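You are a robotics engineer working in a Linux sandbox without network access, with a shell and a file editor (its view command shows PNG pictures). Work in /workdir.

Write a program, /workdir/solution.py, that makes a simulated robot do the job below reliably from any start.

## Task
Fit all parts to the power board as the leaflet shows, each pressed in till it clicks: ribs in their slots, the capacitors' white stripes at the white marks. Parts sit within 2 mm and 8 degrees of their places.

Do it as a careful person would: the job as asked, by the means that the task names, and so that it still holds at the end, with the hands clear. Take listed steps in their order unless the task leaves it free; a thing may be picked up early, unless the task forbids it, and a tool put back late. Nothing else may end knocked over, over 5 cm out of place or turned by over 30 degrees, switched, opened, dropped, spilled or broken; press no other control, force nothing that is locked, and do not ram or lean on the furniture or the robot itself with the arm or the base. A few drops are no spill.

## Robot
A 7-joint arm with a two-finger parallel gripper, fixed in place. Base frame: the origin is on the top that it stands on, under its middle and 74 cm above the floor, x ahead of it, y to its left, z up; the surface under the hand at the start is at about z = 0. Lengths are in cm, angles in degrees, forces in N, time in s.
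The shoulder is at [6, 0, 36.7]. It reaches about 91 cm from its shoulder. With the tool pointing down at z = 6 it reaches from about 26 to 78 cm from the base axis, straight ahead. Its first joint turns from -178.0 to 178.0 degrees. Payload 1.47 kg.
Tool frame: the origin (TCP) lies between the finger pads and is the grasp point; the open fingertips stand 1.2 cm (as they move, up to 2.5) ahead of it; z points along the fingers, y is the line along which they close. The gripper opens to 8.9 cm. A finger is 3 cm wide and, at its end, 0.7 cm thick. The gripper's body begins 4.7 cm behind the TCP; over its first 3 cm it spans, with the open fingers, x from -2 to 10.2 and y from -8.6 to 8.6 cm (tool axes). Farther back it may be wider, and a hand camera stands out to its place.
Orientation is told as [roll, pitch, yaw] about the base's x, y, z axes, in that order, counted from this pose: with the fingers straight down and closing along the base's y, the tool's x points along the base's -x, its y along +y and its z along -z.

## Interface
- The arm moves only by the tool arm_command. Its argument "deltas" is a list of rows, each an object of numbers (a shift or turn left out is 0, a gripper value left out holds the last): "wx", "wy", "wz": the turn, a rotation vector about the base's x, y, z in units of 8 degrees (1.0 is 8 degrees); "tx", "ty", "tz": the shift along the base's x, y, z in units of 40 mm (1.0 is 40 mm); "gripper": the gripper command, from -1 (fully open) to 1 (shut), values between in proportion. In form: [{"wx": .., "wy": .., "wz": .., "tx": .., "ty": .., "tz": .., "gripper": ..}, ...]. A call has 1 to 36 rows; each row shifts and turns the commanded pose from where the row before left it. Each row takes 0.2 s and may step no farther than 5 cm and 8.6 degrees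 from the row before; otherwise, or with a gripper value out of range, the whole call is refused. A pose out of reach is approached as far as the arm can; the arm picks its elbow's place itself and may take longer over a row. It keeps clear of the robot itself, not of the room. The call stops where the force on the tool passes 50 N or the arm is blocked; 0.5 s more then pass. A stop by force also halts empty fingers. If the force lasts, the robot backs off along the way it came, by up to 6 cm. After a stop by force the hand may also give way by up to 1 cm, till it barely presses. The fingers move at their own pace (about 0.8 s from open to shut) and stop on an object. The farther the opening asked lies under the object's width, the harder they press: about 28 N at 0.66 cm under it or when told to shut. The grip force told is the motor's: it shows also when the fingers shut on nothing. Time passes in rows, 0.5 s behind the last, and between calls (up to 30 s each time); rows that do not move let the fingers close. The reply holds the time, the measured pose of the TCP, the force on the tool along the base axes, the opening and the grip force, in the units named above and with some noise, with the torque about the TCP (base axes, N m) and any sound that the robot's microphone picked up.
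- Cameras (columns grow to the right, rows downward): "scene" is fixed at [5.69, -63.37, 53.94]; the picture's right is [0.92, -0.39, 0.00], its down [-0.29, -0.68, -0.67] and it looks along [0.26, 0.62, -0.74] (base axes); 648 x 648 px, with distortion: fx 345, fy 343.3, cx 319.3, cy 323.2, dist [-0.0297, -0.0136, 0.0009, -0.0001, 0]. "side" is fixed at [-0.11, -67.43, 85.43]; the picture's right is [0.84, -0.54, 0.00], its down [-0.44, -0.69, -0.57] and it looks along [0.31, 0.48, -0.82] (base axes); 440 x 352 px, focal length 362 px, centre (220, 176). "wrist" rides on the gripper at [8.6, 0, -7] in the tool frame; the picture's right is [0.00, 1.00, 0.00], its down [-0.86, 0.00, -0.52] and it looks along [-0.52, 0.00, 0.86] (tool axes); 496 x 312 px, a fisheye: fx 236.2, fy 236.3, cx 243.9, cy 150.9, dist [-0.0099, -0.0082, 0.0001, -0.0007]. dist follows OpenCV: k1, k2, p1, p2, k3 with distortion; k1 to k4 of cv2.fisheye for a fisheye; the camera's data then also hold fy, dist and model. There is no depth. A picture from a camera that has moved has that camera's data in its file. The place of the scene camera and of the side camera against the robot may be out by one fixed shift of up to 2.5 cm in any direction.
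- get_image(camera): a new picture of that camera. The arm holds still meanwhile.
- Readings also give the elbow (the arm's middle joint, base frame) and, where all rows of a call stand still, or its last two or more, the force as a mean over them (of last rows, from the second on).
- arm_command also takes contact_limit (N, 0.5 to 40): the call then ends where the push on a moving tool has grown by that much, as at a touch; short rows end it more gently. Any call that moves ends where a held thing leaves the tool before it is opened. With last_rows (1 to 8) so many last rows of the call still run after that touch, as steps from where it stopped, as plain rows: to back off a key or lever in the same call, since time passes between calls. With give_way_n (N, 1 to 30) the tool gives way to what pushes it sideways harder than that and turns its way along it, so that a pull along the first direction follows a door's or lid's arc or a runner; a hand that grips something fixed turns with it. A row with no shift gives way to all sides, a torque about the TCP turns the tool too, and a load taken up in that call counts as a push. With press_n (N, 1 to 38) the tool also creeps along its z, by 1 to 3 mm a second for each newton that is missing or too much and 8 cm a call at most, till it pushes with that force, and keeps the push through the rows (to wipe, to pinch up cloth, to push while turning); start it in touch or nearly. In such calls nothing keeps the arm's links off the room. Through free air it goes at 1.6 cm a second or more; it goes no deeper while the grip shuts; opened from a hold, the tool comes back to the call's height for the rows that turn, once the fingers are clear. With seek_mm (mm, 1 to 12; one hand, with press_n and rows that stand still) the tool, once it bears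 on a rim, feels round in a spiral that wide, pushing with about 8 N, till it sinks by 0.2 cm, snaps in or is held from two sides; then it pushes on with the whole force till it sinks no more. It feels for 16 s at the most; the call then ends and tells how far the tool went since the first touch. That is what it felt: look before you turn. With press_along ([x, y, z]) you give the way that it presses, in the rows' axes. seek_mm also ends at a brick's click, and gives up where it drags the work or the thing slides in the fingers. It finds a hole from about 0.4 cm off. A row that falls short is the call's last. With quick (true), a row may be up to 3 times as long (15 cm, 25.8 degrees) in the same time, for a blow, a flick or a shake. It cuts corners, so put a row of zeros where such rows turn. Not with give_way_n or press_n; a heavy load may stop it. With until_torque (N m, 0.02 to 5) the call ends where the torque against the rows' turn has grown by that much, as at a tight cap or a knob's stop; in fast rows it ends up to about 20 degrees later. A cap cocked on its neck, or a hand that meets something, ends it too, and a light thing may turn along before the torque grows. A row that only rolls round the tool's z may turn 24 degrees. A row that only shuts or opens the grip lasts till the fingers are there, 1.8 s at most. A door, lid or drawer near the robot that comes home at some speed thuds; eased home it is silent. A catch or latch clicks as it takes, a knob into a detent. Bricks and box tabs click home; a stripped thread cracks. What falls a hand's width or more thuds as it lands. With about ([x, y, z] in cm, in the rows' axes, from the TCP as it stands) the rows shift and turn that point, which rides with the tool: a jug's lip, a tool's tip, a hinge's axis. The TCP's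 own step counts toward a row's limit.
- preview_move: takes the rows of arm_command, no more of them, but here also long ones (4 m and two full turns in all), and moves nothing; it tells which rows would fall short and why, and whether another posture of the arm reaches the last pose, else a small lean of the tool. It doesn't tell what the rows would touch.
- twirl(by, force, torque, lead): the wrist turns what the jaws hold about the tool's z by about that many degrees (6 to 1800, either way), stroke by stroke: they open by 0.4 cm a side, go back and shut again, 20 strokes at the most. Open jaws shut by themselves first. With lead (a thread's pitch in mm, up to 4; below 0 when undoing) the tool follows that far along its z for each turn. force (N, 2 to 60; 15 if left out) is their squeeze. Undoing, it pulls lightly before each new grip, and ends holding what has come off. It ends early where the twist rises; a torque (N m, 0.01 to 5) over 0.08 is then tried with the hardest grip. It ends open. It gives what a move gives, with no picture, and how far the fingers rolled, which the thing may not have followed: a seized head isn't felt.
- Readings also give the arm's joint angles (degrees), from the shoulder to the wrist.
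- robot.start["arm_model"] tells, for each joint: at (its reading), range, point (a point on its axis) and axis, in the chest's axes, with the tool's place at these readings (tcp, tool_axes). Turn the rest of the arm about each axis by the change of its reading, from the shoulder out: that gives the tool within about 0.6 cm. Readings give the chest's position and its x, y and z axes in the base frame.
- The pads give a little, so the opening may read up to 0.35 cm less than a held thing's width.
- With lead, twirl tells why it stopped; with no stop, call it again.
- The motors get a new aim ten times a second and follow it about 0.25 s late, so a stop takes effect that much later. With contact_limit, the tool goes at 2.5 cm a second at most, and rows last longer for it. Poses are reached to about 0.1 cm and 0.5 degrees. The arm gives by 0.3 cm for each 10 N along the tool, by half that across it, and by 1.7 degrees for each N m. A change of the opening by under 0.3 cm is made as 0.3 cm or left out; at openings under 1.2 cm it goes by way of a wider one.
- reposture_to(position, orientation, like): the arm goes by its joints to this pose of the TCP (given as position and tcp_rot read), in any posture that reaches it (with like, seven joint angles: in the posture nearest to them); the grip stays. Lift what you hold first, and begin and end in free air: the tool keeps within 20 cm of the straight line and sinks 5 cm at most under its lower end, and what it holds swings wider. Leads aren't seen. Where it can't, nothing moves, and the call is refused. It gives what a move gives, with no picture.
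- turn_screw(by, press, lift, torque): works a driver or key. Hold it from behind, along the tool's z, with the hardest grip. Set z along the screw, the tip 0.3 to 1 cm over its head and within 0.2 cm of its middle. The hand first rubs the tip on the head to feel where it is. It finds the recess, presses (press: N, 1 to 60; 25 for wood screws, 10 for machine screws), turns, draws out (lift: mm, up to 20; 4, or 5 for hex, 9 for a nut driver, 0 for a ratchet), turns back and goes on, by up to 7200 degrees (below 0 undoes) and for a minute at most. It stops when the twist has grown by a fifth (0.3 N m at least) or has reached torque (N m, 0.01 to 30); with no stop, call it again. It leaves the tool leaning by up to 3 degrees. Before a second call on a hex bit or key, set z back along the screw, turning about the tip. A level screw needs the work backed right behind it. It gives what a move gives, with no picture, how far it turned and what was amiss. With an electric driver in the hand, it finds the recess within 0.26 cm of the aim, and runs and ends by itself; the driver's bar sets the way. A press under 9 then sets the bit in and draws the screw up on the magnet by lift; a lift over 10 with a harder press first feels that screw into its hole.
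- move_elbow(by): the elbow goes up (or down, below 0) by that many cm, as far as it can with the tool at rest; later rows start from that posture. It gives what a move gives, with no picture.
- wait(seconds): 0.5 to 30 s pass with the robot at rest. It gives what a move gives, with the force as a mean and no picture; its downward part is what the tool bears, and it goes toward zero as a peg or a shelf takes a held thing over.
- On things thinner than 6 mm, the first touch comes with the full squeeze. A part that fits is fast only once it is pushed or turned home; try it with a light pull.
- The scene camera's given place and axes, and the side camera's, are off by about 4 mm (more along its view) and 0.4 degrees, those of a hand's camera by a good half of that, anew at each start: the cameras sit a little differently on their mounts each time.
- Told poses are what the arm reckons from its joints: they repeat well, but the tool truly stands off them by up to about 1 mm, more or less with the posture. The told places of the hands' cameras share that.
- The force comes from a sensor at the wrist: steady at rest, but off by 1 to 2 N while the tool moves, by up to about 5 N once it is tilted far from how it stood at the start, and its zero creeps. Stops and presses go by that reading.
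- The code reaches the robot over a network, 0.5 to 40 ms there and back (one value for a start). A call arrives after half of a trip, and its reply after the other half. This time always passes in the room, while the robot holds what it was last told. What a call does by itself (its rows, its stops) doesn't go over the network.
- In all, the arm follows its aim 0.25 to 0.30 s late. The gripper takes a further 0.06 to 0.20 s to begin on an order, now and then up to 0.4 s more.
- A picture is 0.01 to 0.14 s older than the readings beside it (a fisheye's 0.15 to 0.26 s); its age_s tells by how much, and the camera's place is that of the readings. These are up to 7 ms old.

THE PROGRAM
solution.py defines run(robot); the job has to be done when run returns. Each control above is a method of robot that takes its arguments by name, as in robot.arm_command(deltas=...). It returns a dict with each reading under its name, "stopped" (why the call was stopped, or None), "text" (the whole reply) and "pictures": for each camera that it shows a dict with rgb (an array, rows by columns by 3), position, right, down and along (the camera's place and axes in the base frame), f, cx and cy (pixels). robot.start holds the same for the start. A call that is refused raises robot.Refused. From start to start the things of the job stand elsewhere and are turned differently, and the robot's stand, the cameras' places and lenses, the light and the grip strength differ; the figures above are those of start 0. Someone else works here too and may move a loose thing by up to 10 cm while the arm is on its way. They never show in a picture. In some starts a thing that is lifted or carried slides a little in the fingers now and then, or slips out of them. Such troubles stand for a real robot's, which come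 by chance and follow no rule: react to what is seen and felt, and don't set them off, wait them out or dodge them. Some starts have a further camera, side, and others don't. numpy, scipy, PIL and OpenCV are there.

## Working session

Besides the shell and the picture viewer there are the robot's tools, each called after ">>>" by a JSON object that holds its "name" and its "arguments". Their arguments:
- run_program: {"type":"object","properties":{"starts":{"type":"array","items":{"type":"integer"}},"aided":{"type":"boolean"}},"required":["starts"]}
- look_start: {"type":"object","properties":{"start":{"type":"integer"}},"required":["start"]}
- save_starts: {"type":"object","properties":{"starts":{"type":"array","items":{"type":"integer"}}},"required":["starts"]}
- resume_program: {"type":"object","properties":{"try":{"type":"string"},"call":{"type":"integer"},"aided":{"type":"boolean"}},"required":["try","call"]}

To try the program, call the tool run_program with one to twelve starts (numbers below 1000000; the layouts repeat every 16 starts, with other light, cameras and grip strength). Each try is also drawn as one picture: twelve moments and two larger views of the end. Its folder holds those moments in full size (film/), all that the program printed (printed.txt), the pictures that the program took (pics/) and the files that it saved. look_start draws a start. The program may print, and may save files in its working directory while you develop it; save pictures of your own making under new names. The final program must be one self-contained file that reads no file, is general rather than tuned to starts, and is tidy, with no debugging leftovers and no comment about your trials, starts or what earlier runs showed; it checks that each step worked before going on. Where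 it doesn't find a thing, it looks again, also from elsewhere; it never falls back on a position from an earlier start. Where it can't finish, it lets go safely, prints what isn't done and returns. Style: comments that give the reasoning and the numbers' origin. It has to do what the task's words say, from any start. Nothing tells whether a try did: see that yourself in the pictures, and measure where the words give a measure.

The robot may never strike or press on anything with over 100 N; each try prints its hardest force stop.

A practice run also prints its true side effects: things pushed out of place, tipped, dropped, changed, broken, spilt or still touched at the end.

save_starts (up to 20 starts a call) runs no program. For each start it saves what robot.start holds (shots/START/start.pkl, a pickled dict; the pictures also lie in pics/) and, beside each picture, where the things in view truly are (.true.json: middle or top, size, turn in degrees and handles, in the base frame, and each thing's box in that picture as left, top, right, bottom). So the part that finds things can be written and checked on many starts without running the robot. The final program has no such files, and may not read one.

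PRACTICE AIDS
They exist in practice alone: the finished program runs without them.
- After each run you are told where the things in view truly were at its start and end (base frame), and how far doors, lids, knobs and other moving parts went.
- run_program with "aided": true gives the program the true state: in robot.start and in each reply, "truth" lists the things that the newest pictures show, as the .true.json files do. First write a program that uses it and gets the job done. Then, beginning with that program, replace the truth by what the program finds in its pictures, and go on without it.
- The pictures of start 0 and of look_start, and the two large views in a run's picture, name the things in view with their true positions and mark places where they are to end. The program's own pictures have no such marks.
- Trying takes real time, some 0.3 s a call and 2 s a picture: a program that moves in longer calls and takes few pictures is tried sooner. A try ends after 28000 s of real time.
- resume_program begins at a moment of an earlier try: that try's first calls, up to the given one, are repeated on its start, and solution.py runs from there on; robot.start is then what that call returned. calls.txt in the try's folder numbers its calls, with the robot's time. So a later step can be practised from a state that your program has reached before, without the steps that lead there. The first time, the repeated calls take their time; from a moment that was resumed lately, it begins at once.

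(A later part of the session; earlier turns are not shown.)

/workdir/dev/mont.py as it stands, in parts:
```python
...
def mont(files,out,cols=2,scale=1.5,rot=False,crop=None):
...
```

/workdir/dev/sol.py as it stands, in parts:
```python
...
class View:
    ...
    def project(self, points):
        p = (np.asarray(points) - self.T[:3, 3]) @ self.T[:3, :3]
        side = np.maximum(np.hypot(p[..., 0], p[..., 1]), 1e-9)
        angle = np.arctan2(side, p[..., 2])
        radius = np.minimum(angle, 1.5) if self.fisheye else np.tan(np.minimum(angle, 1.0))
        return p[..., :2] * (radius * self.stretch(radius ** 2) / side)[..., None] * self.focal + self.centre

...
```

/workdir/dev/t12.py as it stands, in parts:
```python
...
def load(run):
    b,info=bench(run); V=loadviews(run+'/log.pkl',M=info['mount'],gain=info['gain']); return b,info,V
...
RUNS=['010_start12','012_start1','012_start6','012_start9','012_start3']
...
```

```bash
cd /workdir/dev/src; cat 45_parts.py 50_bench.py; cd ..; cat t_util.py fake.py t12.py t13.py t15.py xlog.py x4.py build.py
```

```text
# --------------------------------------------------------------------- finding parts

class Blob:
    """Something of a part's colour that hasn't been made out; foreign once that has failed."""

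    def __init__(self, hue, place, strength):
        self.hue, self.place, self.strength, self.foreign = hue, place, strength, False
        self.solid = tube(*place[:2], (0, max(place[2] + 2, 3)), 2.4, GREY)


def sightings(views, known, unreadable, centre, radius):
    """Blobs, strongest first: where the views agree on a colour that no known solid explains.

    unreadable(hue) gives the solids before which that colour means nothing.
    """
    cell, model = 0.4 if radius < 20 else 0.6, Model(known)
    span = np.arange(-radius, radius, cell)
    points = centre * [1, 1, 0] + np.stack(np.meshgrid(span, span, np.arange(0.4, 6.8, cell), indexing="ij"), -1)
    votes, counts = np.zeros((2, len(HUES)) + points.shape[:3], np.float32)
    for view in views:
        whole, image = Patch(view), blur(view.image, 0.7)
        depth, faces = whole.render(model, np.eye(4))
        pixel = view.sample(np.arange(depth.size).reshape(depth.shape), points, 0)
        seen = view.open_sight().ravel()[pixel] & (np.linalg.norm(points - whole.origin, axis=-1) < depth.ravel()[pixel])
        per_cm = view.focal[0] / max(whole.origin[2], 12)
        for n, hue in enumerate(HUES):
            explained = hue_mask(model.colours, hue)[faces] & (faces >= 0) | np.isfinite(whole.depth_of(unreadable(hue)))
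            explained = grow(explained, 1 + 0.25 * per_cm)
            coloured = hue_mask(image, hue) & ~explained
            coloured = ~grow(~grow(coloured, 0.5 * per_cm), 0.5 * per_cm)       # over ribs, lids and sheen
            telling = seen & ~explained.ravel()[pixel]
            votes[n] += telling & coloured.ravel()[pixel]
            counts[n] += telling
    blobs = []
    for hue, share in zip(HUES, votes / (counts + 0.4)):
        filled = ndimage.gaussian_filter(share ** 3, 0.7 / cell, mode="constant")
        peaks = (filled == ndimage.maximum_filter(filled, int(3 / cell))) & (filled > 0.04)
        blobs += [Blob(hue, place, strength) for place, strength in zip(points[peaks], filled[peaks])]
    return sorted(blobs, key=lambda blob: -blob.strength)


def watching(views, model, T, others, cell, slack=0.3):
    """Matches for the views that show the pose T, in cells of about that size (cm)."""
    views = [view for view in views if view.inside(view.project(T[:3, 3]), 8)]
    steps = [max(1, round(cell * view.focal[0] / apart(view.T, T)[0])) for view in views]
    return [Match(view, model, T, others, step, 1 + (step > 1 or cell < 0.06), slack) for view, step in zip(views, steps)]


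def alike(kind, A, B):
    """Whether two poses come to the same. A lying capacitor may roll as it likes."""
    if kind is CAPACITOR and lean(A[:3, 2]) > 45:
        return A[:3, 2] @ B[:3, 2] > 0.85
    return min(apart(A, B @ pose(yaw=yaw))[1] for yaw in (0, 180)[:1 + kind.twofold]) < 30


BALL = Model([tube(0, 0, (-2.3, 2.3), 2.7, GREY)])       # holds any part, however it lies
RESTING = [turn(Z, yaw) @ face for yaw in range(0, 360, 30)
           for face in (turn(X, 0), turn(X, 90), turn(X, -90), turn(X, 180), turn(Y, 90), turn(Y, -90))]


def recognise(views, kinds, place, others):
    """The kind and fit that explain the views best near a place, and the lead (square cm of
    misfit) over the next reading. Each round keeps fewer guesses and looks more closely."""
    def improve(guesses, matches, softens):
        fits = []
        for kind, T in guesses:
            for match in matches:
                match.model = kind
            fits.append((kind, align(matches, T, softens)))
        distinct = []
        for kind, fit in sorted(fits, key=lambda f: f[1].left):
            if not any(kind is other and alike(kind, fit.T, kept.T) for other, kept in distinct):
                distinct.append((kind, fit))
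        return distinct

    def best(fits, count):
        return [(kind, fit.T) for kind, fit in fits[:count]]

    rough = watching(views, BALL, pose(place), others, 0.3)
    if not rough:
        return None
    guesses = [(kind, pose((*place[:2], max(place[2], np.abs(R[2]) @ kind.half)), R)) for kind in kinds for R in RESTING]
    fits = improve(best(improve(guesses, rough, (1, 0.5, 0)), 10), rough, (0.5,) * 3 + (0,) * 4)
    # The outline is right by now, but the part may be any way round within it.
    kind, T = best(fits, 1)[0]
    spins = [turn(Z, yaw) @ turn(X, flip) for yaw in range(0, 360, 20) for flip in (0, 180)]
    guesses = [(other, T @ pose(rotation=R)) for other in kinds if np.abs(other.half - kind.half).max() < 0.6
               for R in (spins if other is CAPACITOR else QUARTER_TURNS) if np.abs(np.abs(R[2]) @ other.half - kind.half[2]) < 0.7]
    close = watching(views, kind, T, others, 0.14, slack=0.6)
    fits = improve(best(improve(guesses + best(fits, 3), close, (0.5, 0)), 4), close, (0.5, 0, 0, 0, 0))
    (kind, fit), lead = fits[0], fits[1][1].left - fits[0][1].left if len(fits) > 1 else 9.0
    return kind, align(watching(views, kind, fit.T, others, 0.07), fit.T, (0.5, 0, 0, 0)), lead


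# ---------------------------------------------------------------------------- bench

# The robot's own stand, its foot and the pole on the stand (from the scene camera).
STAND = [box((-15, 13), (-14, 20), (0, 10), BLACK), tube(6, 0, (0, 30), 7.5, WHITE), tube(-12, 17, (0, 90), 6, BLACK)]


class Bench:
    """What is known of the table and the things on it."""

    def __init__(self, arm, eye):
        self.arm, self.eye = arm, eye
        self.places, self.leaflets, self.wall = {}, [], []
        self.parts, self.blobs = [], []

    def solids(self, without=None):
        """What may hide a thing in a picture."""
        fixtures = [moved(fixture.solids, T) for fixture, T in self.places.items() if fixture is not without]
        parts = [moved(part.kind.solids, part.T) for part in self.parts if part is not without]
        return sum(fixtures + parts, STAND[:1] + self.leaflets)

    def room(self, without=None):
        """What the hand must keep clear of. Till the leaflets are found they may be anywhere."""
        if not self.wall:
            return Room(STAND + [tube(6, 0, (0, 27), 95, WHITE)])
        fixtures = [moved(fixture.hull, T) for fixture, T in self.places.items()]
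        parts = [moved(part.kind.solids, part.T) for part in self.parts if part is not without]
        return Room(sum(fixtures + parts, STAND + self.leaflets + self.wall + [blob.solid for blob in self.blobs]))

    def find_board(self):
        """Swing round the robot, nearest first, till a picture shows the board."""
        shoulder, room = self.arm.chain.shoulder, self.room()
        here = heading(self.arm.tool[:3, 3] - shoulder)
        for radius in (38, 52):
            for azimuth in sorted(range(-105, 106, 35), key=lambda a: abs(a - here)):
                place = shoulder * [1, 1, 0] + turn(Z, azimuth) @ X * radius
                view = self.eye.overlook(place, room, furthest=48)
                view.gain = TABLE[1] / np.percentile(view.rgb[..., 1], 70)
                board, _, agreement = find_fixture(BOARD, [view], np.linalg.norm(PLAN - place, axis=-1) < 28)
                if agreement > 0.38:        # the board gives 0.5 and more, other things under 0.3
                    self.eye.gain = table_gain([view], board)
                    return board
        raise Trouble("the board isn't to be seen")

    def survey(self):
        """Find the board, then look over the table to its left and right."""
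        board, room = self.find_board(), self.room()
        places = carry(board, [(-30, 3, 0), (-11, -7, 0), (11, -7, 0), (30, 3, 0)])
        if np.linalg.norm(places[0] - self.arm.tool[:3, 3]) > np.linalg.norm(places[-1] - self.arm.tool[:3, 3]):
            places = places[::-1]
        views = [self.eye.overlook(place, room) for place in places]
        self.eye.gain = table_gain(views, board)
        for view in views:
            view.gain = self.eye.gain
        self.places[BOARD] = board = levelled(fit_fixture(BOARD, views[1:3], board)[0].T)
        leaflets = [T for T, contrast in find_leaflets(views, board) if contrast > 0.2]
        self.leaflets = [solid for T in leaflets for solid in moved(LEAFLET, T)]
        # The leaflets stand with their backs to a wall.
        back = max([carry(inverse(board), T[:3, 3])[1] for T in leaflets] + [12]) + 19.5
        self.wall = moved([box(110, (back, back + 8), (0, 90), WHITE)], board)
        self.find_blocks(views)
        close, room = [], self.room()
        for x in (-5, 5, 5, -5):
            close.append(self.eye.look_at(carry(board, (x, 0, 3)), room, close, distances=(22, 27)))
        self.places[BOARD] = self.eye.calibrate(close, board)
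        for view in views:
            view.T = view.told @ self.eye.mount
        return views

    def find_blocks(self, views):
        x, y, _ = np.moveaxis(carry(inverse(self.places[BOARD]), PLAN), -1, 0)
        beside = (np.abs(x) < 45) & (y > -28) & (y < 18) & ((np.abs(x) > 18) | (y < -13))
        for block in (RING_BLOCK, CARD_BLOCK):
            T, likeness, agreement = find_fixture(block, views, beside, self.solids(without=block))
            if likeness + agreement > 0.65:
                self.places[block] = T
                beside &= np.linalg.norm(PLAN - T[:3, 3], axis=-1) > 12
import sys; sys.path.insert(0,'/workdir/dev')
from sol import *
import sol, pickle, time
from mont import mont
np.set_printoptions(suppress=True,precision=3,linewidth=200)
def he(x): return pose(x[:3],Rotation.from_rotvec(np.array(x[3:6])*.01).as_matrix())
def show(m,T,sc=3):
    m.compare(T); d,f=m.render(m.model,T); p=m.paint(f)
    e=np.clip(128+2*(m.image-p)*m.visible[...,None],0,255)
    o=np.hstack([m.image,p*(0.6+.4*m.visible[...,None]),e]).clip(0,255).astype(np.uint8)[...,::-1]
    return cv2.resize(o,None,fx=sc*m.step,fy=sc*m.step,interpolation=cv2.INTER_CUBIC)
def desc(T): return '%s rot %s'%(np.round(T[:3,3],2),np.round(Rotation.from_matrix(T[:3,:3]).as_euler('xyz',degrees=True),1))
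def resid(m,model,T):
    m.model=model
    d,f=m.render(model,T); p=m.paint(f)
    return ((m.image-p)*m.visible[...,None])
def fitp(make,p,ms,Ts,its=5,h=.04,verbose=True,hp=False):
    """make(**p)->Model ; ms matches ; Ts pose per match (fixed)"""
    keys=list(p); p=dict(p)
    for it in range(its):
        mod=make(**p)
        for m,T in zip(ms,Ts): m.model=mod; m.compare(T)
        def R(q):
            mod=make(**q); r=[resid(m,mod,T) for m,T in zip(ms,Ts)]
            if hp: r=[e-blur(e,3) for e in r]
            return np.concatenate([e.reshape(-1,3) for e in r])
        r=R(p); w=np.repeat(1/(1+np.sum(r**2,1)/(3*30.**2)),3); cost=np.mean(np.log1p(np.sum(r**2,1)/(3*30.**2)))
        J=np.stack([(R({**p,k:p[k]+h})-R({**p,k:p[k]-h})).ravel()/(2*h) for k in keys],1)
        H=(J.T*w)@J; s=-np.linalg.solve(H+np.eye(len(keys))*1e5,(J.T*w)@r.ravel())*1.5
        s=s.clip(-.15,.15)
        for k,v in zip(keys,s): p[k]+=v
    if verbose: print('%.4f'%cost,{k:round(float(v),3) for k,v in p.items()},'last step %.3f'%np.abs(s).max())
    return p
CAMT=pose((8.6,0,-7),np.array([[0,1,0],[-.8568,0,-.5156],[-.5156,0,.8568]]).T)
def openfingers(v):
    return moved([box(1.6,(s*4.3,s*5.9),(-3,1.4),BLACK) for s in(-1,1)],v.told@inverse(CAMT))
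def views15(tag):
    L=pickle.load(open('/workdir/runs/003_start15/log.pkl','rb')); M=he(np.load('/workdir/dev/he15.npy'))
    V=[View(l[1],M,.85) for l in L if l[0] in tag]
    for v in V: v.hand=openfingers(v)
    return V
def loadviews(path,tags=None,M=np.eye(4),gain=1.):
    out=[]
    for l in pickle.load(open('/workdir/runs/'+path,'rb')):
        if tags is None or l[0] in tags:
            v=View(l[1],M,gain); w=l[2]['gripper_width']; tool=v.told@inverse(CAMERA)
            v.hand=moved(finger_solids(w,w)+bulk_solids(w)[:5],tool); v.truth=l[3] if len(l)>3 else []; v.tag=l[0]; out.append(v)
    return out
from t_util import *
class Fake:
    class Refused(Exception): pass
    def __init__(s,n=0,q=None):
        s.start=pickle.load(open('/workdir/shots/%d/start.pkl'%n,'rb')); s.c=Chain(s.start); s.q=np.array(s.start['joint angles'] if q is None else q,float)
        s.T=s.c.forward(s.q[None])[0][0]; s.w=8.88; s.t=0; s.start={**s.start,**s.reply()}; s.calls=[]
    def reply(s):
        return {'position':s.T[:3,3].tolist(),'tcp_rot':Rotation.from_matrix(s.T[:3,:3]@DOWN).as_euler('xyz',degrees=True).tolist(),'joint angles':s.q.tolist(),'gripper_width':s.w,'grip_force':0,'contact_force':[0,0,0],'text':'','stopped':None,'time_s':s.t}
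    def arm_command(s,deltas,**k):
        for r in deltas:
            st=np.array([r.get(x,0) for x in('tx','ty','tz','wx','wy','wz')])*np.repeat([4,np.radians(8)],3)
            s.T=nudged(s.T,st); s.w=8.88*(1-r['gripper'])/2; s.t+=.2
            if st.any():
                q=s.c.postures(s.T,1.)
                if len(q): s.q=q[np.sum((q-s.q)**2,1).argmin()]
                else: print('fake: unreachable row')
        s.t+=.5; s.calls.append('rows%d'%len(deltas)); return s.reply()
    def reposture_to(s,position,orientation,like):
        s.t+=.75+np.abs(s.q-like).max()/50; s.q=np.array(like); s.T=s.c.forward(s.q[None])[0][0]; s.calls.append('swing'); return s.reply()
def bench(run,q=None):
    info=pickle.load(open('/workdir/runs/%s/info.pkl'%run,'rb')); r=Fake(0,q); a=Arm(r); e=Eye(a); b=Bench(a,e)
    e.gain,e.mount=info['gain'],info['mount']
    b.places={f:info['places'][f.name] for f in(BOARD,RING_BLOCK,CARD_BLOCK) if f.name in info['places']}
    b.leaflets=[Solid(T,s.half,s.colour) for T,s in zip(info['leaflets'],LEAFLET*2)]; b.wall=[Solid(info['wall'],(110,4,45),WHITE)]
    return b,info
from fake import *
def load(run):
    b,info=bench(run); V=loadviews(run+'/log.pkl',M=info['mount'],gain=info['gain']); return b,info,V
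def unread(b): return lambda hue: b.leaflets+(moved(BOARD.frame,b.places[BOARD]) if hue=='black' else [])
RUNS=['010_start12','012_start1','012_start6','012_start9','012_start3']
if __name__=='__main__':
  for run in RUNS:
    b,info,V=load(run); t=time.time()
    B=sightings([V[n] for n in info['over']],b.solids(),unread(b),b.places[BOARD][:3,3],55); print(run,'%.1fs'%(time.time()-t))
    used=set(); o=[]
    for tr in info['truth']:
        k=[k for k in KINDS if k.name==tr['name']]
        if not k: continue
        c=[x for x in B if x.hue==k[0].hue and np.linalg.norm((x.place-tr['centre'])[:2])<2.5]; used|=set(c)
        o.append('%s:%s'%(tr['name'][:3],'/'.join('%.2f@%.1f'%(x.strength,np.linalg.norm(x.place-tr['centre'])) for x in c) or 'MISSED'))
    print('  ',' '.join(o)); print('   other',' '.join('%s%.2f(%d,%d)'%(x.hue[:3],x.strength,*carry(inverse(b.places[BOARD]),x.place)[:2]) for x in B if x not in used))
from t12 import *
def truthT(tr,k):
    T=pose(tr['centre'],turn(Z,tr['yaw'])@turn(X,tr['tilt'])); return T@pose((0,-.1*(k.rib is not None),0))
def unrd(b): return unread(b)
if __name__=='__main__':
  for run in (sys.argv[1:] or RUNS):
    b,info,V=load(run); print(run); res=[]
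    for tag in dict.fromkeys(v.tag for v in V if v.tag!='survey'):
        vs=[v for v in V if v.tag==tag]; c=np.array(tag)
        if len(vs)<2: continue
        TR=[t for t in vs[-1].truth+info['truth'] if np.linalg.norm(np.array(t['centre'])-c)<(9 if any('card' in t['name'] and np.allclose(t['centre'],c) for t in info['truth']) else 5.5)]
        TR=list({tuple(t['centre']):t for t in TR}.values())
        B=sightings(vs,b.solids(),unread(b),c,11)
        for tr in TR:
            k=[k for k in KINDS if k.name==tr['name']]
            if not k: continue
            k=k[0]; x=[x for x in B if x.hue==k.hue and np.linalg.norm((x.place-tr['centre'])[:2])<2.5]
            if not x: print('  MISSED',tr['name']); continue
            t=time.time(); kind,fit,lead=recognise(vs,[q for q in KINDS if q.hue==k.hue],x[0].place,b.solids()); T=truthT(tr,k)
            tilt=lean(fit.T[:3,2]); ya=(heading(fit.T[:3,0])-tr['yaw']+180)%360-180
            print('  %-6s %s seed %.2f@%.1f err %s tilt %3.0f/%3d yaw %4.0f share %.2f lead %.1f %.1fs'%(k.name[:6],'ok ' if kind is k else kind.name[:3].upper(),x[0].strength,np.linalg.norm(x[0].place-tr['centre']),np.round(fit.T[:3,3]-T[:3,3],2),tilt,tr['tilt'],ya,fit.share,lead,time.time()-t))
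            res.append((tag,kind.name,fit.T,tr))
    pickle.dump(res,open('rec_%s.pkl'%run,'wb'))
from t13 import *
o=[]
for run,name,i in (('012_start6','capacitor',0),('012_start9','capacitor',0),('012_start9','long terminal block',0),('012_start1','short terminal block',0),('012_start9','yellow fuse',0)):
    b,info,V=load(run); tr=[t for t in info['truth'] if t['name']==name][i]; k=[k for k in KINDS if k.name==name][0]; T=truthT(tr,k)
    vs=[v for v in V if v.tag!='survey' and np.linalg.norm(np.array(v.tag)-tr['centre'])<5][:3]; row=[]
    for v in vs:
        m=Match(v,k,T,b.solids(),1,2); im=show(m,T,2); w=im.shape[1]//3; row.append(cv2.resize(im[:,:2*w],(330,165)))
    o+=row+[row[0]*0]*(3-len(row))
mont(o,'../v/m.png',3,1)
import pickle, time
LOG=[]; _snap=Eye.snap; TAG=['']
def _logged(self):
    o=self.arm.robot.get_image(camera="wrist"); p=o["pictures"]["wrist"]
    LOG.append((TAG[0],p,{k:v for k,v in self.arm.reply.items() if k not in('pictures','truth')},o.get('truth',[])))
    view=View(p,self.mount,self.gain); w=self.arm.width
    view.hand=moved(finger_solids(w,w)+bulk_solids(w)[:5],self.arm.tool); view.truth=o.get('truth',[]); view.n=len(LOG)-1
    return view
Eye.snap=_logged
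def desc(T): return '%s rot %s'%(np.round(T[:3,3],2),np.round(Rotation.from_matrix(T[:3,:3]).as_euler('xyz',degrees=True),1))
def run(robot):
    a=Arm(robot); e=Eye(a); b=Bench(a,e); t0=time.time(); info={}
    try:
        TAG[0]='survey'; V=b.survey()
        print('survey',a.reply['time_s'],'%.0f'%(time.time()-t0),e.gain,desc(e.mount),[desc(T) for T in b.places.values()])
        info=dict(gain=e.gain,mount=e.mount,places={f.name:T for f,T in b.places.items()},leaflets=[s.T for s in b.leaflets],wall=b.wall[0].T,over=[v.n for v in V])
        TR=pickle.load(open('/workdir/dev/truth.pkl','rb'))
        p0=np.array(robot.start['position']); 
        seen=[t for l in LOG for t in l[3]]
        TR=max(TR.values(),key=lambda L:sum(any(t['centre']==u['centre'] for u in seen) for t in L))
        info['truth']=TR
        names=('capacitor','relay','ring choke','short terminal block','long terminal block','control card')
        todo=[t for t in TR if t['name'] in names]
        class B: pass
        for t in TR:
            if 'leaf' in t['name'] or 'kit' in t['name']: continue
            o=B(); o.solid=tube(*t['centre'][:2],(0,t['foot_top_z'][1]),2.5,GREY); b.blobs.append(o)
        room=b.room(); done=[]
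        todo.sort(key=lambda t:carry(inverse(b.places[BOARD]),t['centre'])[0])
        for t in todo:
            c=np.array(t['centre'])
            if any(np.linalg.norm(c-d)<5.5 for d in done): continue
            done.append(c); vs=[]; TAG[0]=tuple(c); t1=a.reply['time_s']
            try:
                for i in range(3): vs.append(e.look_at(c,room,vs))
            except Trouble as x: print('TROUBLE',x)
            print(t['name'][:5],[(int(np.linalg.norm(v.T[:3,3]-c)),int(lean(unit(v.T[:3,3]-c))),int(heading(v.T[:3,3]-c))) for v in vs],'%.0f'%(a.reply['time_s']-t1))
    finally:
        pickle.dump(LOG,open('log.pkl','wb')); pickle.dump(info,open('info.pkl','wb'))
    print('real %.0f'%(time.time()-t0))
import glob,sys
src=''.join(open(f).read() for f in sorted(glob.glob('/workdir/dev/src/*.py')))
open('/workdir/dev/sol.py','w').write(src)
if len(sys.argv)>1:
    extra=''.join('\n\n'+open(f).read() for f in sys.argv[1:] if f!='final')
    open('/workdir/solution.py','w').write(src+extra)
```

View /workdir/v/m.png

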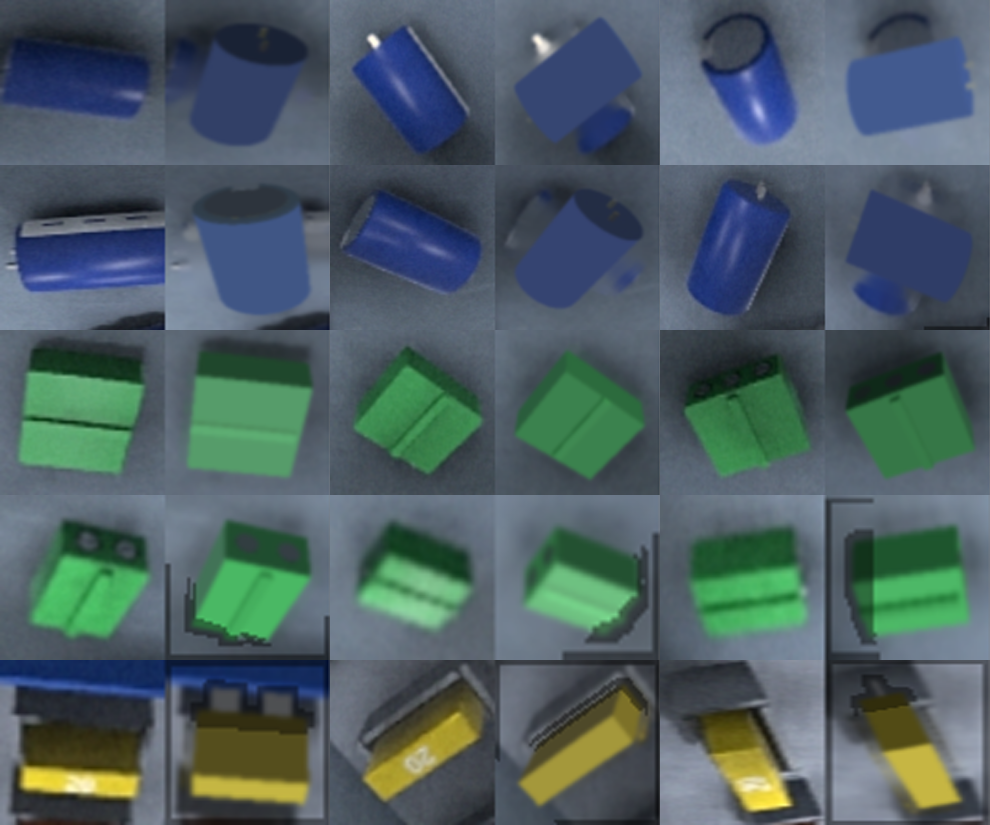

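View /workdir/start0/pics/000_scene.png

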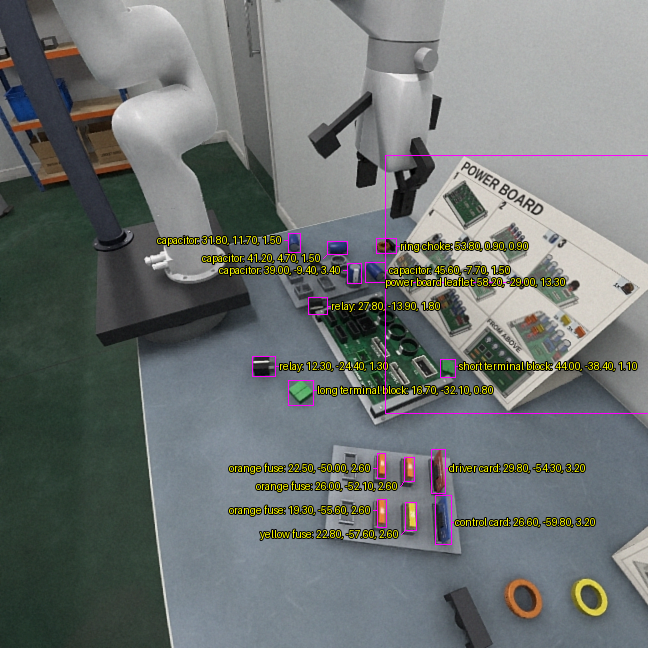

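```bash
cd /workdir/dev; cat mont.py; cat x1.py | head -120; python3 - <<'E'
import pickle
T=pickle.load(open('truth.pkl','rb'))
print(T.keys())
for t in T[0]: print(t)
E
```

```text
import cv2,sys,numpy as np
def mont(files,out,cols=2,scale=1.5,rot=False,crop=None):
    ims=[]
    for f in files:
        i=cv2.imread(f) if isinstance(f,str) else f
        if crop: i=i[crop[1]:crop[3],crop[0]:crop[2]]
        if rot: i=i[::-1,::-1]
        i=cv2.resize(i,None,fx=scale,fy=scale,interpolation=cv2.INTER_CUBIC)
        if isinstance(f,str): cv2.putText(i,f.split('/')[-1][:-4],(3,14),0,0.5,(0,255,255),1)
        ims.append(i)
    h=max(i.shape[0] for i in ims); w=max(i.shape[1] for i in ims)
    ims=[cv2.copyMakeBorder(i,0,h-i.shape[0],0,w-i.shape[1],0) for i in ims]
    while len(ims)%cols: ims.append(np.zeros_like(ims[0]))
    cv2.imwrite(out,np.vstack([np.hstack(ims[i:i+cols]) for i in range(0,len(ims),cols)]))
if __name__=='__main__':
    run=sys.argv[1]; cols=int(sys.argv[2]); sc=float(sys.argv[3])
    import glob
    d=glob.glob(f'/workdir/runs/{run}*')[0]
    mont([f'{d}/pics/{int(n):03d}_wrist.png' for n in sys.argv[4:]],'/workdir/v/m.png',cols,sc)
import pickle
def run(robot):
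    a=Arm(robot); log=[]
    B=pose((36.01,-34.03,0),yaw=180)
    TR={}
    for t in robot.start['truth']: TR.setdefault(t['name'],[]).append(t)
    def near(name,p): return min(TR[name],key=lambda t:np.hypot(t['centre'][0]-p[0],t['centre'][1]-p[1]))
    room=Room([box((-15,13),(-14,20),(0,10),GREY),box((15,58),(-67,-52),(0,26),GREY)]+moved(BOARD.hull,B))
    def pic(tag):
        o=robot.get_image(camera='wrist'); log.append((tag,o['pictures']['wrist'],dict(a.reply),o['truth'])); return o['truth']
    def view(tag,target,dist,yaw,pitch,up=0):
        R=turn(Z,yaw)@turn(Y,pitch)@DOWN; d=turn(Z,yaw)@turn(Y,pitch+up)@DOWN@CAMERA[:3,2]
        try: a.travel(pose(np.array(target,float)-dist*d-R@CAMERA[:3,3],R),room)
        except Trouble as e: print('noview',e); return
        return pic(tag)
    def err(T): return np.round(offset(a.tool,T)*[1,1,1,57,57,57],2)
    def take(name,P,G,w):
        a.opening=w+1.2; T=P@G; a.travel(shifted(T,5*Z),room); pic(name+' hover'); a.glide(T,pace=2,rest=1); e=err(T); a.glide(T,rest=1); print(name,'arrive',e,err(T),a.reply['time_s'])
        pic(name+' pre'); a.set_opening(0); print(' width',a.width,a.reply['grip_force'],a.reply['time_s']); pic(name+' shut')
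        a.load=carry(inverse(G),CORNERS*1.5); a.glide(shifted(T,5*Z),rest=1)
    def insert(name,sock,G,w,offs):
        k=sock.kind; T=B@sock.seat@G; up=k.depth+.3
        a.travel(shifted(T,(up+2)*Z),room); a.glide(shifted(T,up*Z),rest=2); pic(name+' over')
        for o in offs:
            o=B[:3,:3]@np.r_[o,0]
            a.glide(shifted(T,up*Z+o),rest=1); a.glide(shifted(T,up*Z+o),rest=2); f0=a.force
            s=a.glide(shifted(T,o-.2*Z),pace=.15,contact_limit=3); a.follow([],rest=2)
            print(' off',np.round(o,2),'stop',err(T),np.round(a.force-f0,1),bool(s),'click' in a.reply['text'])
            if o.any(): a.glide(shifted(a.tool,Z*(T[2,3]+up-a.tool[2,3])))
        for i in range(12):
            a.glide(shifted(a.tool,-.15*Z),rest=2); c='click' in a.reply['text']
            print('  push',err(T)[:3],np.round(a.force-f0,1),a.width,a.reply['text'][-200:] if c else '',a.reply['stopped'] or '')
            if c or a.force[2]-f0[2]>40 or a.reply['stopped']: break
        pic(name+' home'); a.set_opening(w+.7); a.load=None; a.glide(shifted(T,4*Z),rest=1); tr=pic(name+' left')
        c=(B@sock.seat)[:3,3]; print(' TRUE',np.round(c,2),[(t['centre'],t['yaw'],t['tilt']) for t in tr if t['name']==k.name and np.hypot(*(np.array(t['centre'])-c)[:2])<3])
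    def top(k,over,axis,flip=0): return pose((0,0,k.half[2]-over+2.5),turn(Z,90*(axis=='x')+180*flip)@DOWN)
    def true(t,tilt=0,rib=0): return pose(t['centre'],turn(Z,t['yaw'])@turn(X,tilt))@pose((0,-rib,0))
    def stand(k,t,spot,th=50,yaw=90,tilt=90,rib=.1,deep=1.2):
        P=true(t,tilt,rib); c,s=np.cos(np.radians(th)),np.sin(np.radians(th))
        for y in (0,120,240): view(k.name+' lying',P[:3,3],12.5,t['yaw']+y,-25,15)
        z=-np.array([0,c,s]); x=np.array([0,s,-c]); G=pose((0,2.5*c+1.5*s+.25-P[2,3],k.half[2]-deep+1.5*s),np.array([x,np.cross(z,x),z]).T)
        take(k.name+' L',P,G,2*k.half[0]); P=pose((*spot,k.half[2]),yaw=yaw); T=P@G
        a.travel(shifted(T,2*Z),room); pic(k.name+' held'); a.glide(shifted(T,-.8*Z),pace=.15,contact_limit=2.5); print(' touch',err(T))
        a.set_opening(2*k.half[0]+1.2); a.load=None; a.glide(shifted(T,5*Z)); a.opening=WIDEST
        for y in (0,90,180,270): tr=view(k.name+' up',P[:3,3],13,yaw+y,-25,15) or TR[k.name]
        t=min([t for t in tr if t['name']==k.name],key=lambda t:np.hypot(*(np.array(t['centre'][:2])-spot))); print(' stood',t['centre'],t['yaw'],t['tilt'])
        return true(t,0,rib)
    S=BOARD.sockets
    def job(f):
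        try: f()
        except Trouble as e: print('TROUBLE',e); a.set_opening(6); a.load=None
    def cap():
        G=top(CAPACITOR,1.7,'y'); take('cap',true(near('capacitor',(59.8,-39))),G,3); insert('cap',S[1],G,3,[(.15,0),(0,.3),(0,0)])
    def choke():
        P=stand(CHOKE,near('ring choke',(30,-20)),(42,5),tilt=93,rib=0,deep=3.6,th=40,yaw=-90); G=top(CHOKE,2.2,'y'); take('choke',P,G,2); insert('choke',S[4],G,2,[(.15,0),(0,.25),(0,0)])
    def relay():
        P=stand(RELAY,near('relay',(47,-10)),(50,2)); G=top(RELAY,1.7,'x'); take('relay',P,G,2.8); insert('relay',S[5],G,2.8,[(.15,0),(0,.25),(0,0)])
    def card():
        G=top(DRIVER,1.4,'y'); take('card',true(near('driver card',(12,-39)),0,.1),G,.3); insert('card',S[8],G,.6,[(.15,0),(0,.25),(0,0)])
    def fuse():
        G=top(FUSE_20,1.2,'y'); take('fuse',true(near('yellow fuse',(6,-34))),G,.8); insert('fuse',S[9],G,.8,[(.15,0),(0,.25),(0,0)])
    for f in(cap,choke,relay,card,fuse): job(f)
    pickle.dump(log,open('log.pkl','wb'))
dict_keys([0, 1, 2, 3, 4, 5, 6, 7, 8, 9, 10, 11, 12, 13, 14, 15])
{'name': 'capacitor', 'centre': [31.8, 11.7, 1.5], 'size': [3.0, 3.0, 5.0], 'yaw': 72.0, 'tilt': 90, 'foot_top_z': [0.0, 3.0], 'box': [163, 108, 174, 124]}
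{'name': 'capacitor', 'centre': [45.6, -7.7, 1.5], 'size': [3.0, 3.0, 5.0], 'yaw': 94.0, 'tilt': 90, 'foot_top_z': [0.0, 3.0], 'box': [230, 129, 246, 145]}
{'name': 'capacitor', 'centre': [39.0, -9.4, 3.4], 'size': [3.0, 3.0, 5.0], 'yaw': -15.0, 'tilt': 0, 'foot_top_z': [0.9, 5.9], 'box': [218, 135, 228, 151]}
{'name': 'capacitor', 'centre': [41.2, 4.7, 1.5], 'size': [3.0, 3.0, 5.0], 'yaw': 167.0, 'tilt': 90, 'foot_top_z': [0.0, 3.0], 'box': [197, 111, 214, 123]}
{'name': 'ring choke', 'centre': [53.8, 0.9, 0.9], 'size': [3.8, 2.0, 4.8], 'yaw': -88.0, 'tilt': 93, 'foot_top_z': [-0.2, 2.1], 'box': [237, 109, 246, 116]}
{'name': 'relay', 'centre': [12.3, -24.4, 1.3], 'size': [2.8, 2.6, 3.8], 'yaw': -110.0, 'tilt': 90, 'foot_top_z': [0.0, 2.6], 'box': [159, 222, 176, 238]}
{'name': 'relay', 'centre': [27.8, -13.9, 1.8], 'size': [2.8, 2.6, 3.8], 'yaw': -102.0, 'tilt': 90, 'foot_top_z': [0.0, 3.6], 'box': [190, 167, 206, 182]}
{'name': 'control card', 'centre': [26.6, -59.8, 3.2], 'size': [5.2, 0.9, 4.6], 'yaw': -120.0, 'tilt': 0, 'foot_top_z': [0.9, 5.5], 'box': [295, 302, 304, 331]}
{'name': 'driver card', 'centre': [29.8, -54.3, 3.2], 'size': [5.2, 0.9, 4.6], 'yaw': -120.0, 'tilt': 0, 'foot_top_z': [0.9, 5.5], 'box': [291, 273, 299, 301]}
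{'name': 'orange fuse', 'centre': [26.0, -52.1, 2.6], 'size': [2.9, 0.8, 3.4], 'yaw': -120.0, 'tilt': 2, 'foot_top_z': [0.9, 4.3], 'box': [273, 281, 280, 296]}
{'name': 'orange fuse', 'centre': [19.3, -55.6, 2.6], 'size': [2.9, 0.8, 3.4], 'yaw': -120.0, 'tilt': 2, 'foot_top_z': [0.9, 4.3], 'box': [259, 310, 265, 327]}
{'name': 'yellow fuse', 'centre': [22.8, -57.6, 2.6], 'size': [2.9, 0.8, 3.4], 'yaw': -120.0, 'tilt': 2, 'foot_top_z': [0.9, 4.3], 'box': [277, 310, 284, 326]}
{'name': 'orange fuse', 'centre': [22.5, -50.0, 2.6], 'size': [2.9, 0.8, 3.4], 'yaw': -120.0, 'tilt': 2, 'foot_top_z': [0.9, 4.3], 'box': [256, 282, 262, 297]}
{'name': 'short terminal block', 'centre': [44.0, -38.4, 1.1], 'size': [2.2, 1.5, 3.0], 'yaw': 140.0, 'tilt': 97, 'foot_top_z': [0.0, 2.2], 'box': [292, 206, 302, 219]}
{'name': 'long terminal block', 'centre': [16.7, -32.1, 0.8], 'size': [3.3, 1.5, 3.0], 'yaw': 107.0, 'tilt': 90, 'foot_top_z': [0.0, 1.5], 'box': [189, 237, 206, 254]}
{'name': 'power board leaflet', 'centre': [58.2, -29.0, 13.3], 'size': [42.0, 19.3, 26.5], 'yaw': -90.0, 'tilt': 0, 'foot_top_z': [0.0, 26.5], 'box': [246, 47, 426, 238]}
```

```bash
cd /workdir/dev; cat > t16.py <<'E'
from t13 import *
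o=[]
def crop(v,c,r=2.6,size=160):
    uv=v.project(np.array(c)); px=r*v.focal[0]/np.linalg.norm(v.T[:3,3]-c)
    M=np.array([[2*px/size,0,uv[0]-px],[0,2*px/size,uv[1]-px]])
    return cv2.warpAffine(np.clip(v.image*1.25,0,255).astype(np.uint8)[...,::-1].copy(),M,(size,size),flags=cv2.INTER_CUBIC|cv2.WARP_INVERSE_MAP)
if __name__=='__main__':
  for run in RUNS:
    b,info,V=load(run)
    for name in('long terminal block','short terminal block'):
        tr=[t for t in info['truth'] if t['name']==name][0]
        vs=sorted([v for v in V if v.tag!='survey'],key=lambda v:np.linalg.norm(np.array(v.tag)-tr['centre']))[:3]
        print(run,name,tr['tilt'],tr['foot_top_z'])
        o+=[crop(v,np.array(tr['centre'])) for v in vs]
  mont(o,'../v/m.png',6,1)
E
python3 t16.py; python3 - <<'E'
import pickle
L=pickle.load(open('/workdir/runs/004_start11/log.pkl','rb'))
print([l[0] for l in L])
E
```

```text
010_start12 long terminal block 90 [0.0, 1.5]
010_start12 short terminal block 62 [0.0, 2.9]
012_start1 long terminal block 77 [0.0, 2.2]
012_start1 short terminal block 90 [0.0, 1.5]
012_start6 long terminal block 90 [0.0, 1.5]
012_start6 short terminal block 103 [0.0, 2.8]
012_start9 long terminal block 90 [0.0, 1.5]
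012_start9 short terminal block 90 [0.0, 1.5]
012_start3 long terminal block 90 [0.0, 1.5]
012_start3 short terminal block 90 [0.0, 1.5]
['long terminal block lying', 'long terminal block lying', 'long terminal block lying', 'long terminal block lying', 'long terminal block pre', 'long terminal block held', 'short terminal block lying', 'short terminal block lying', 'short terminal block lying', 'short terminal block pre', 'short terminal block held', 'relay lying', 'relay lying', 'relay pre', 'relay held']
```

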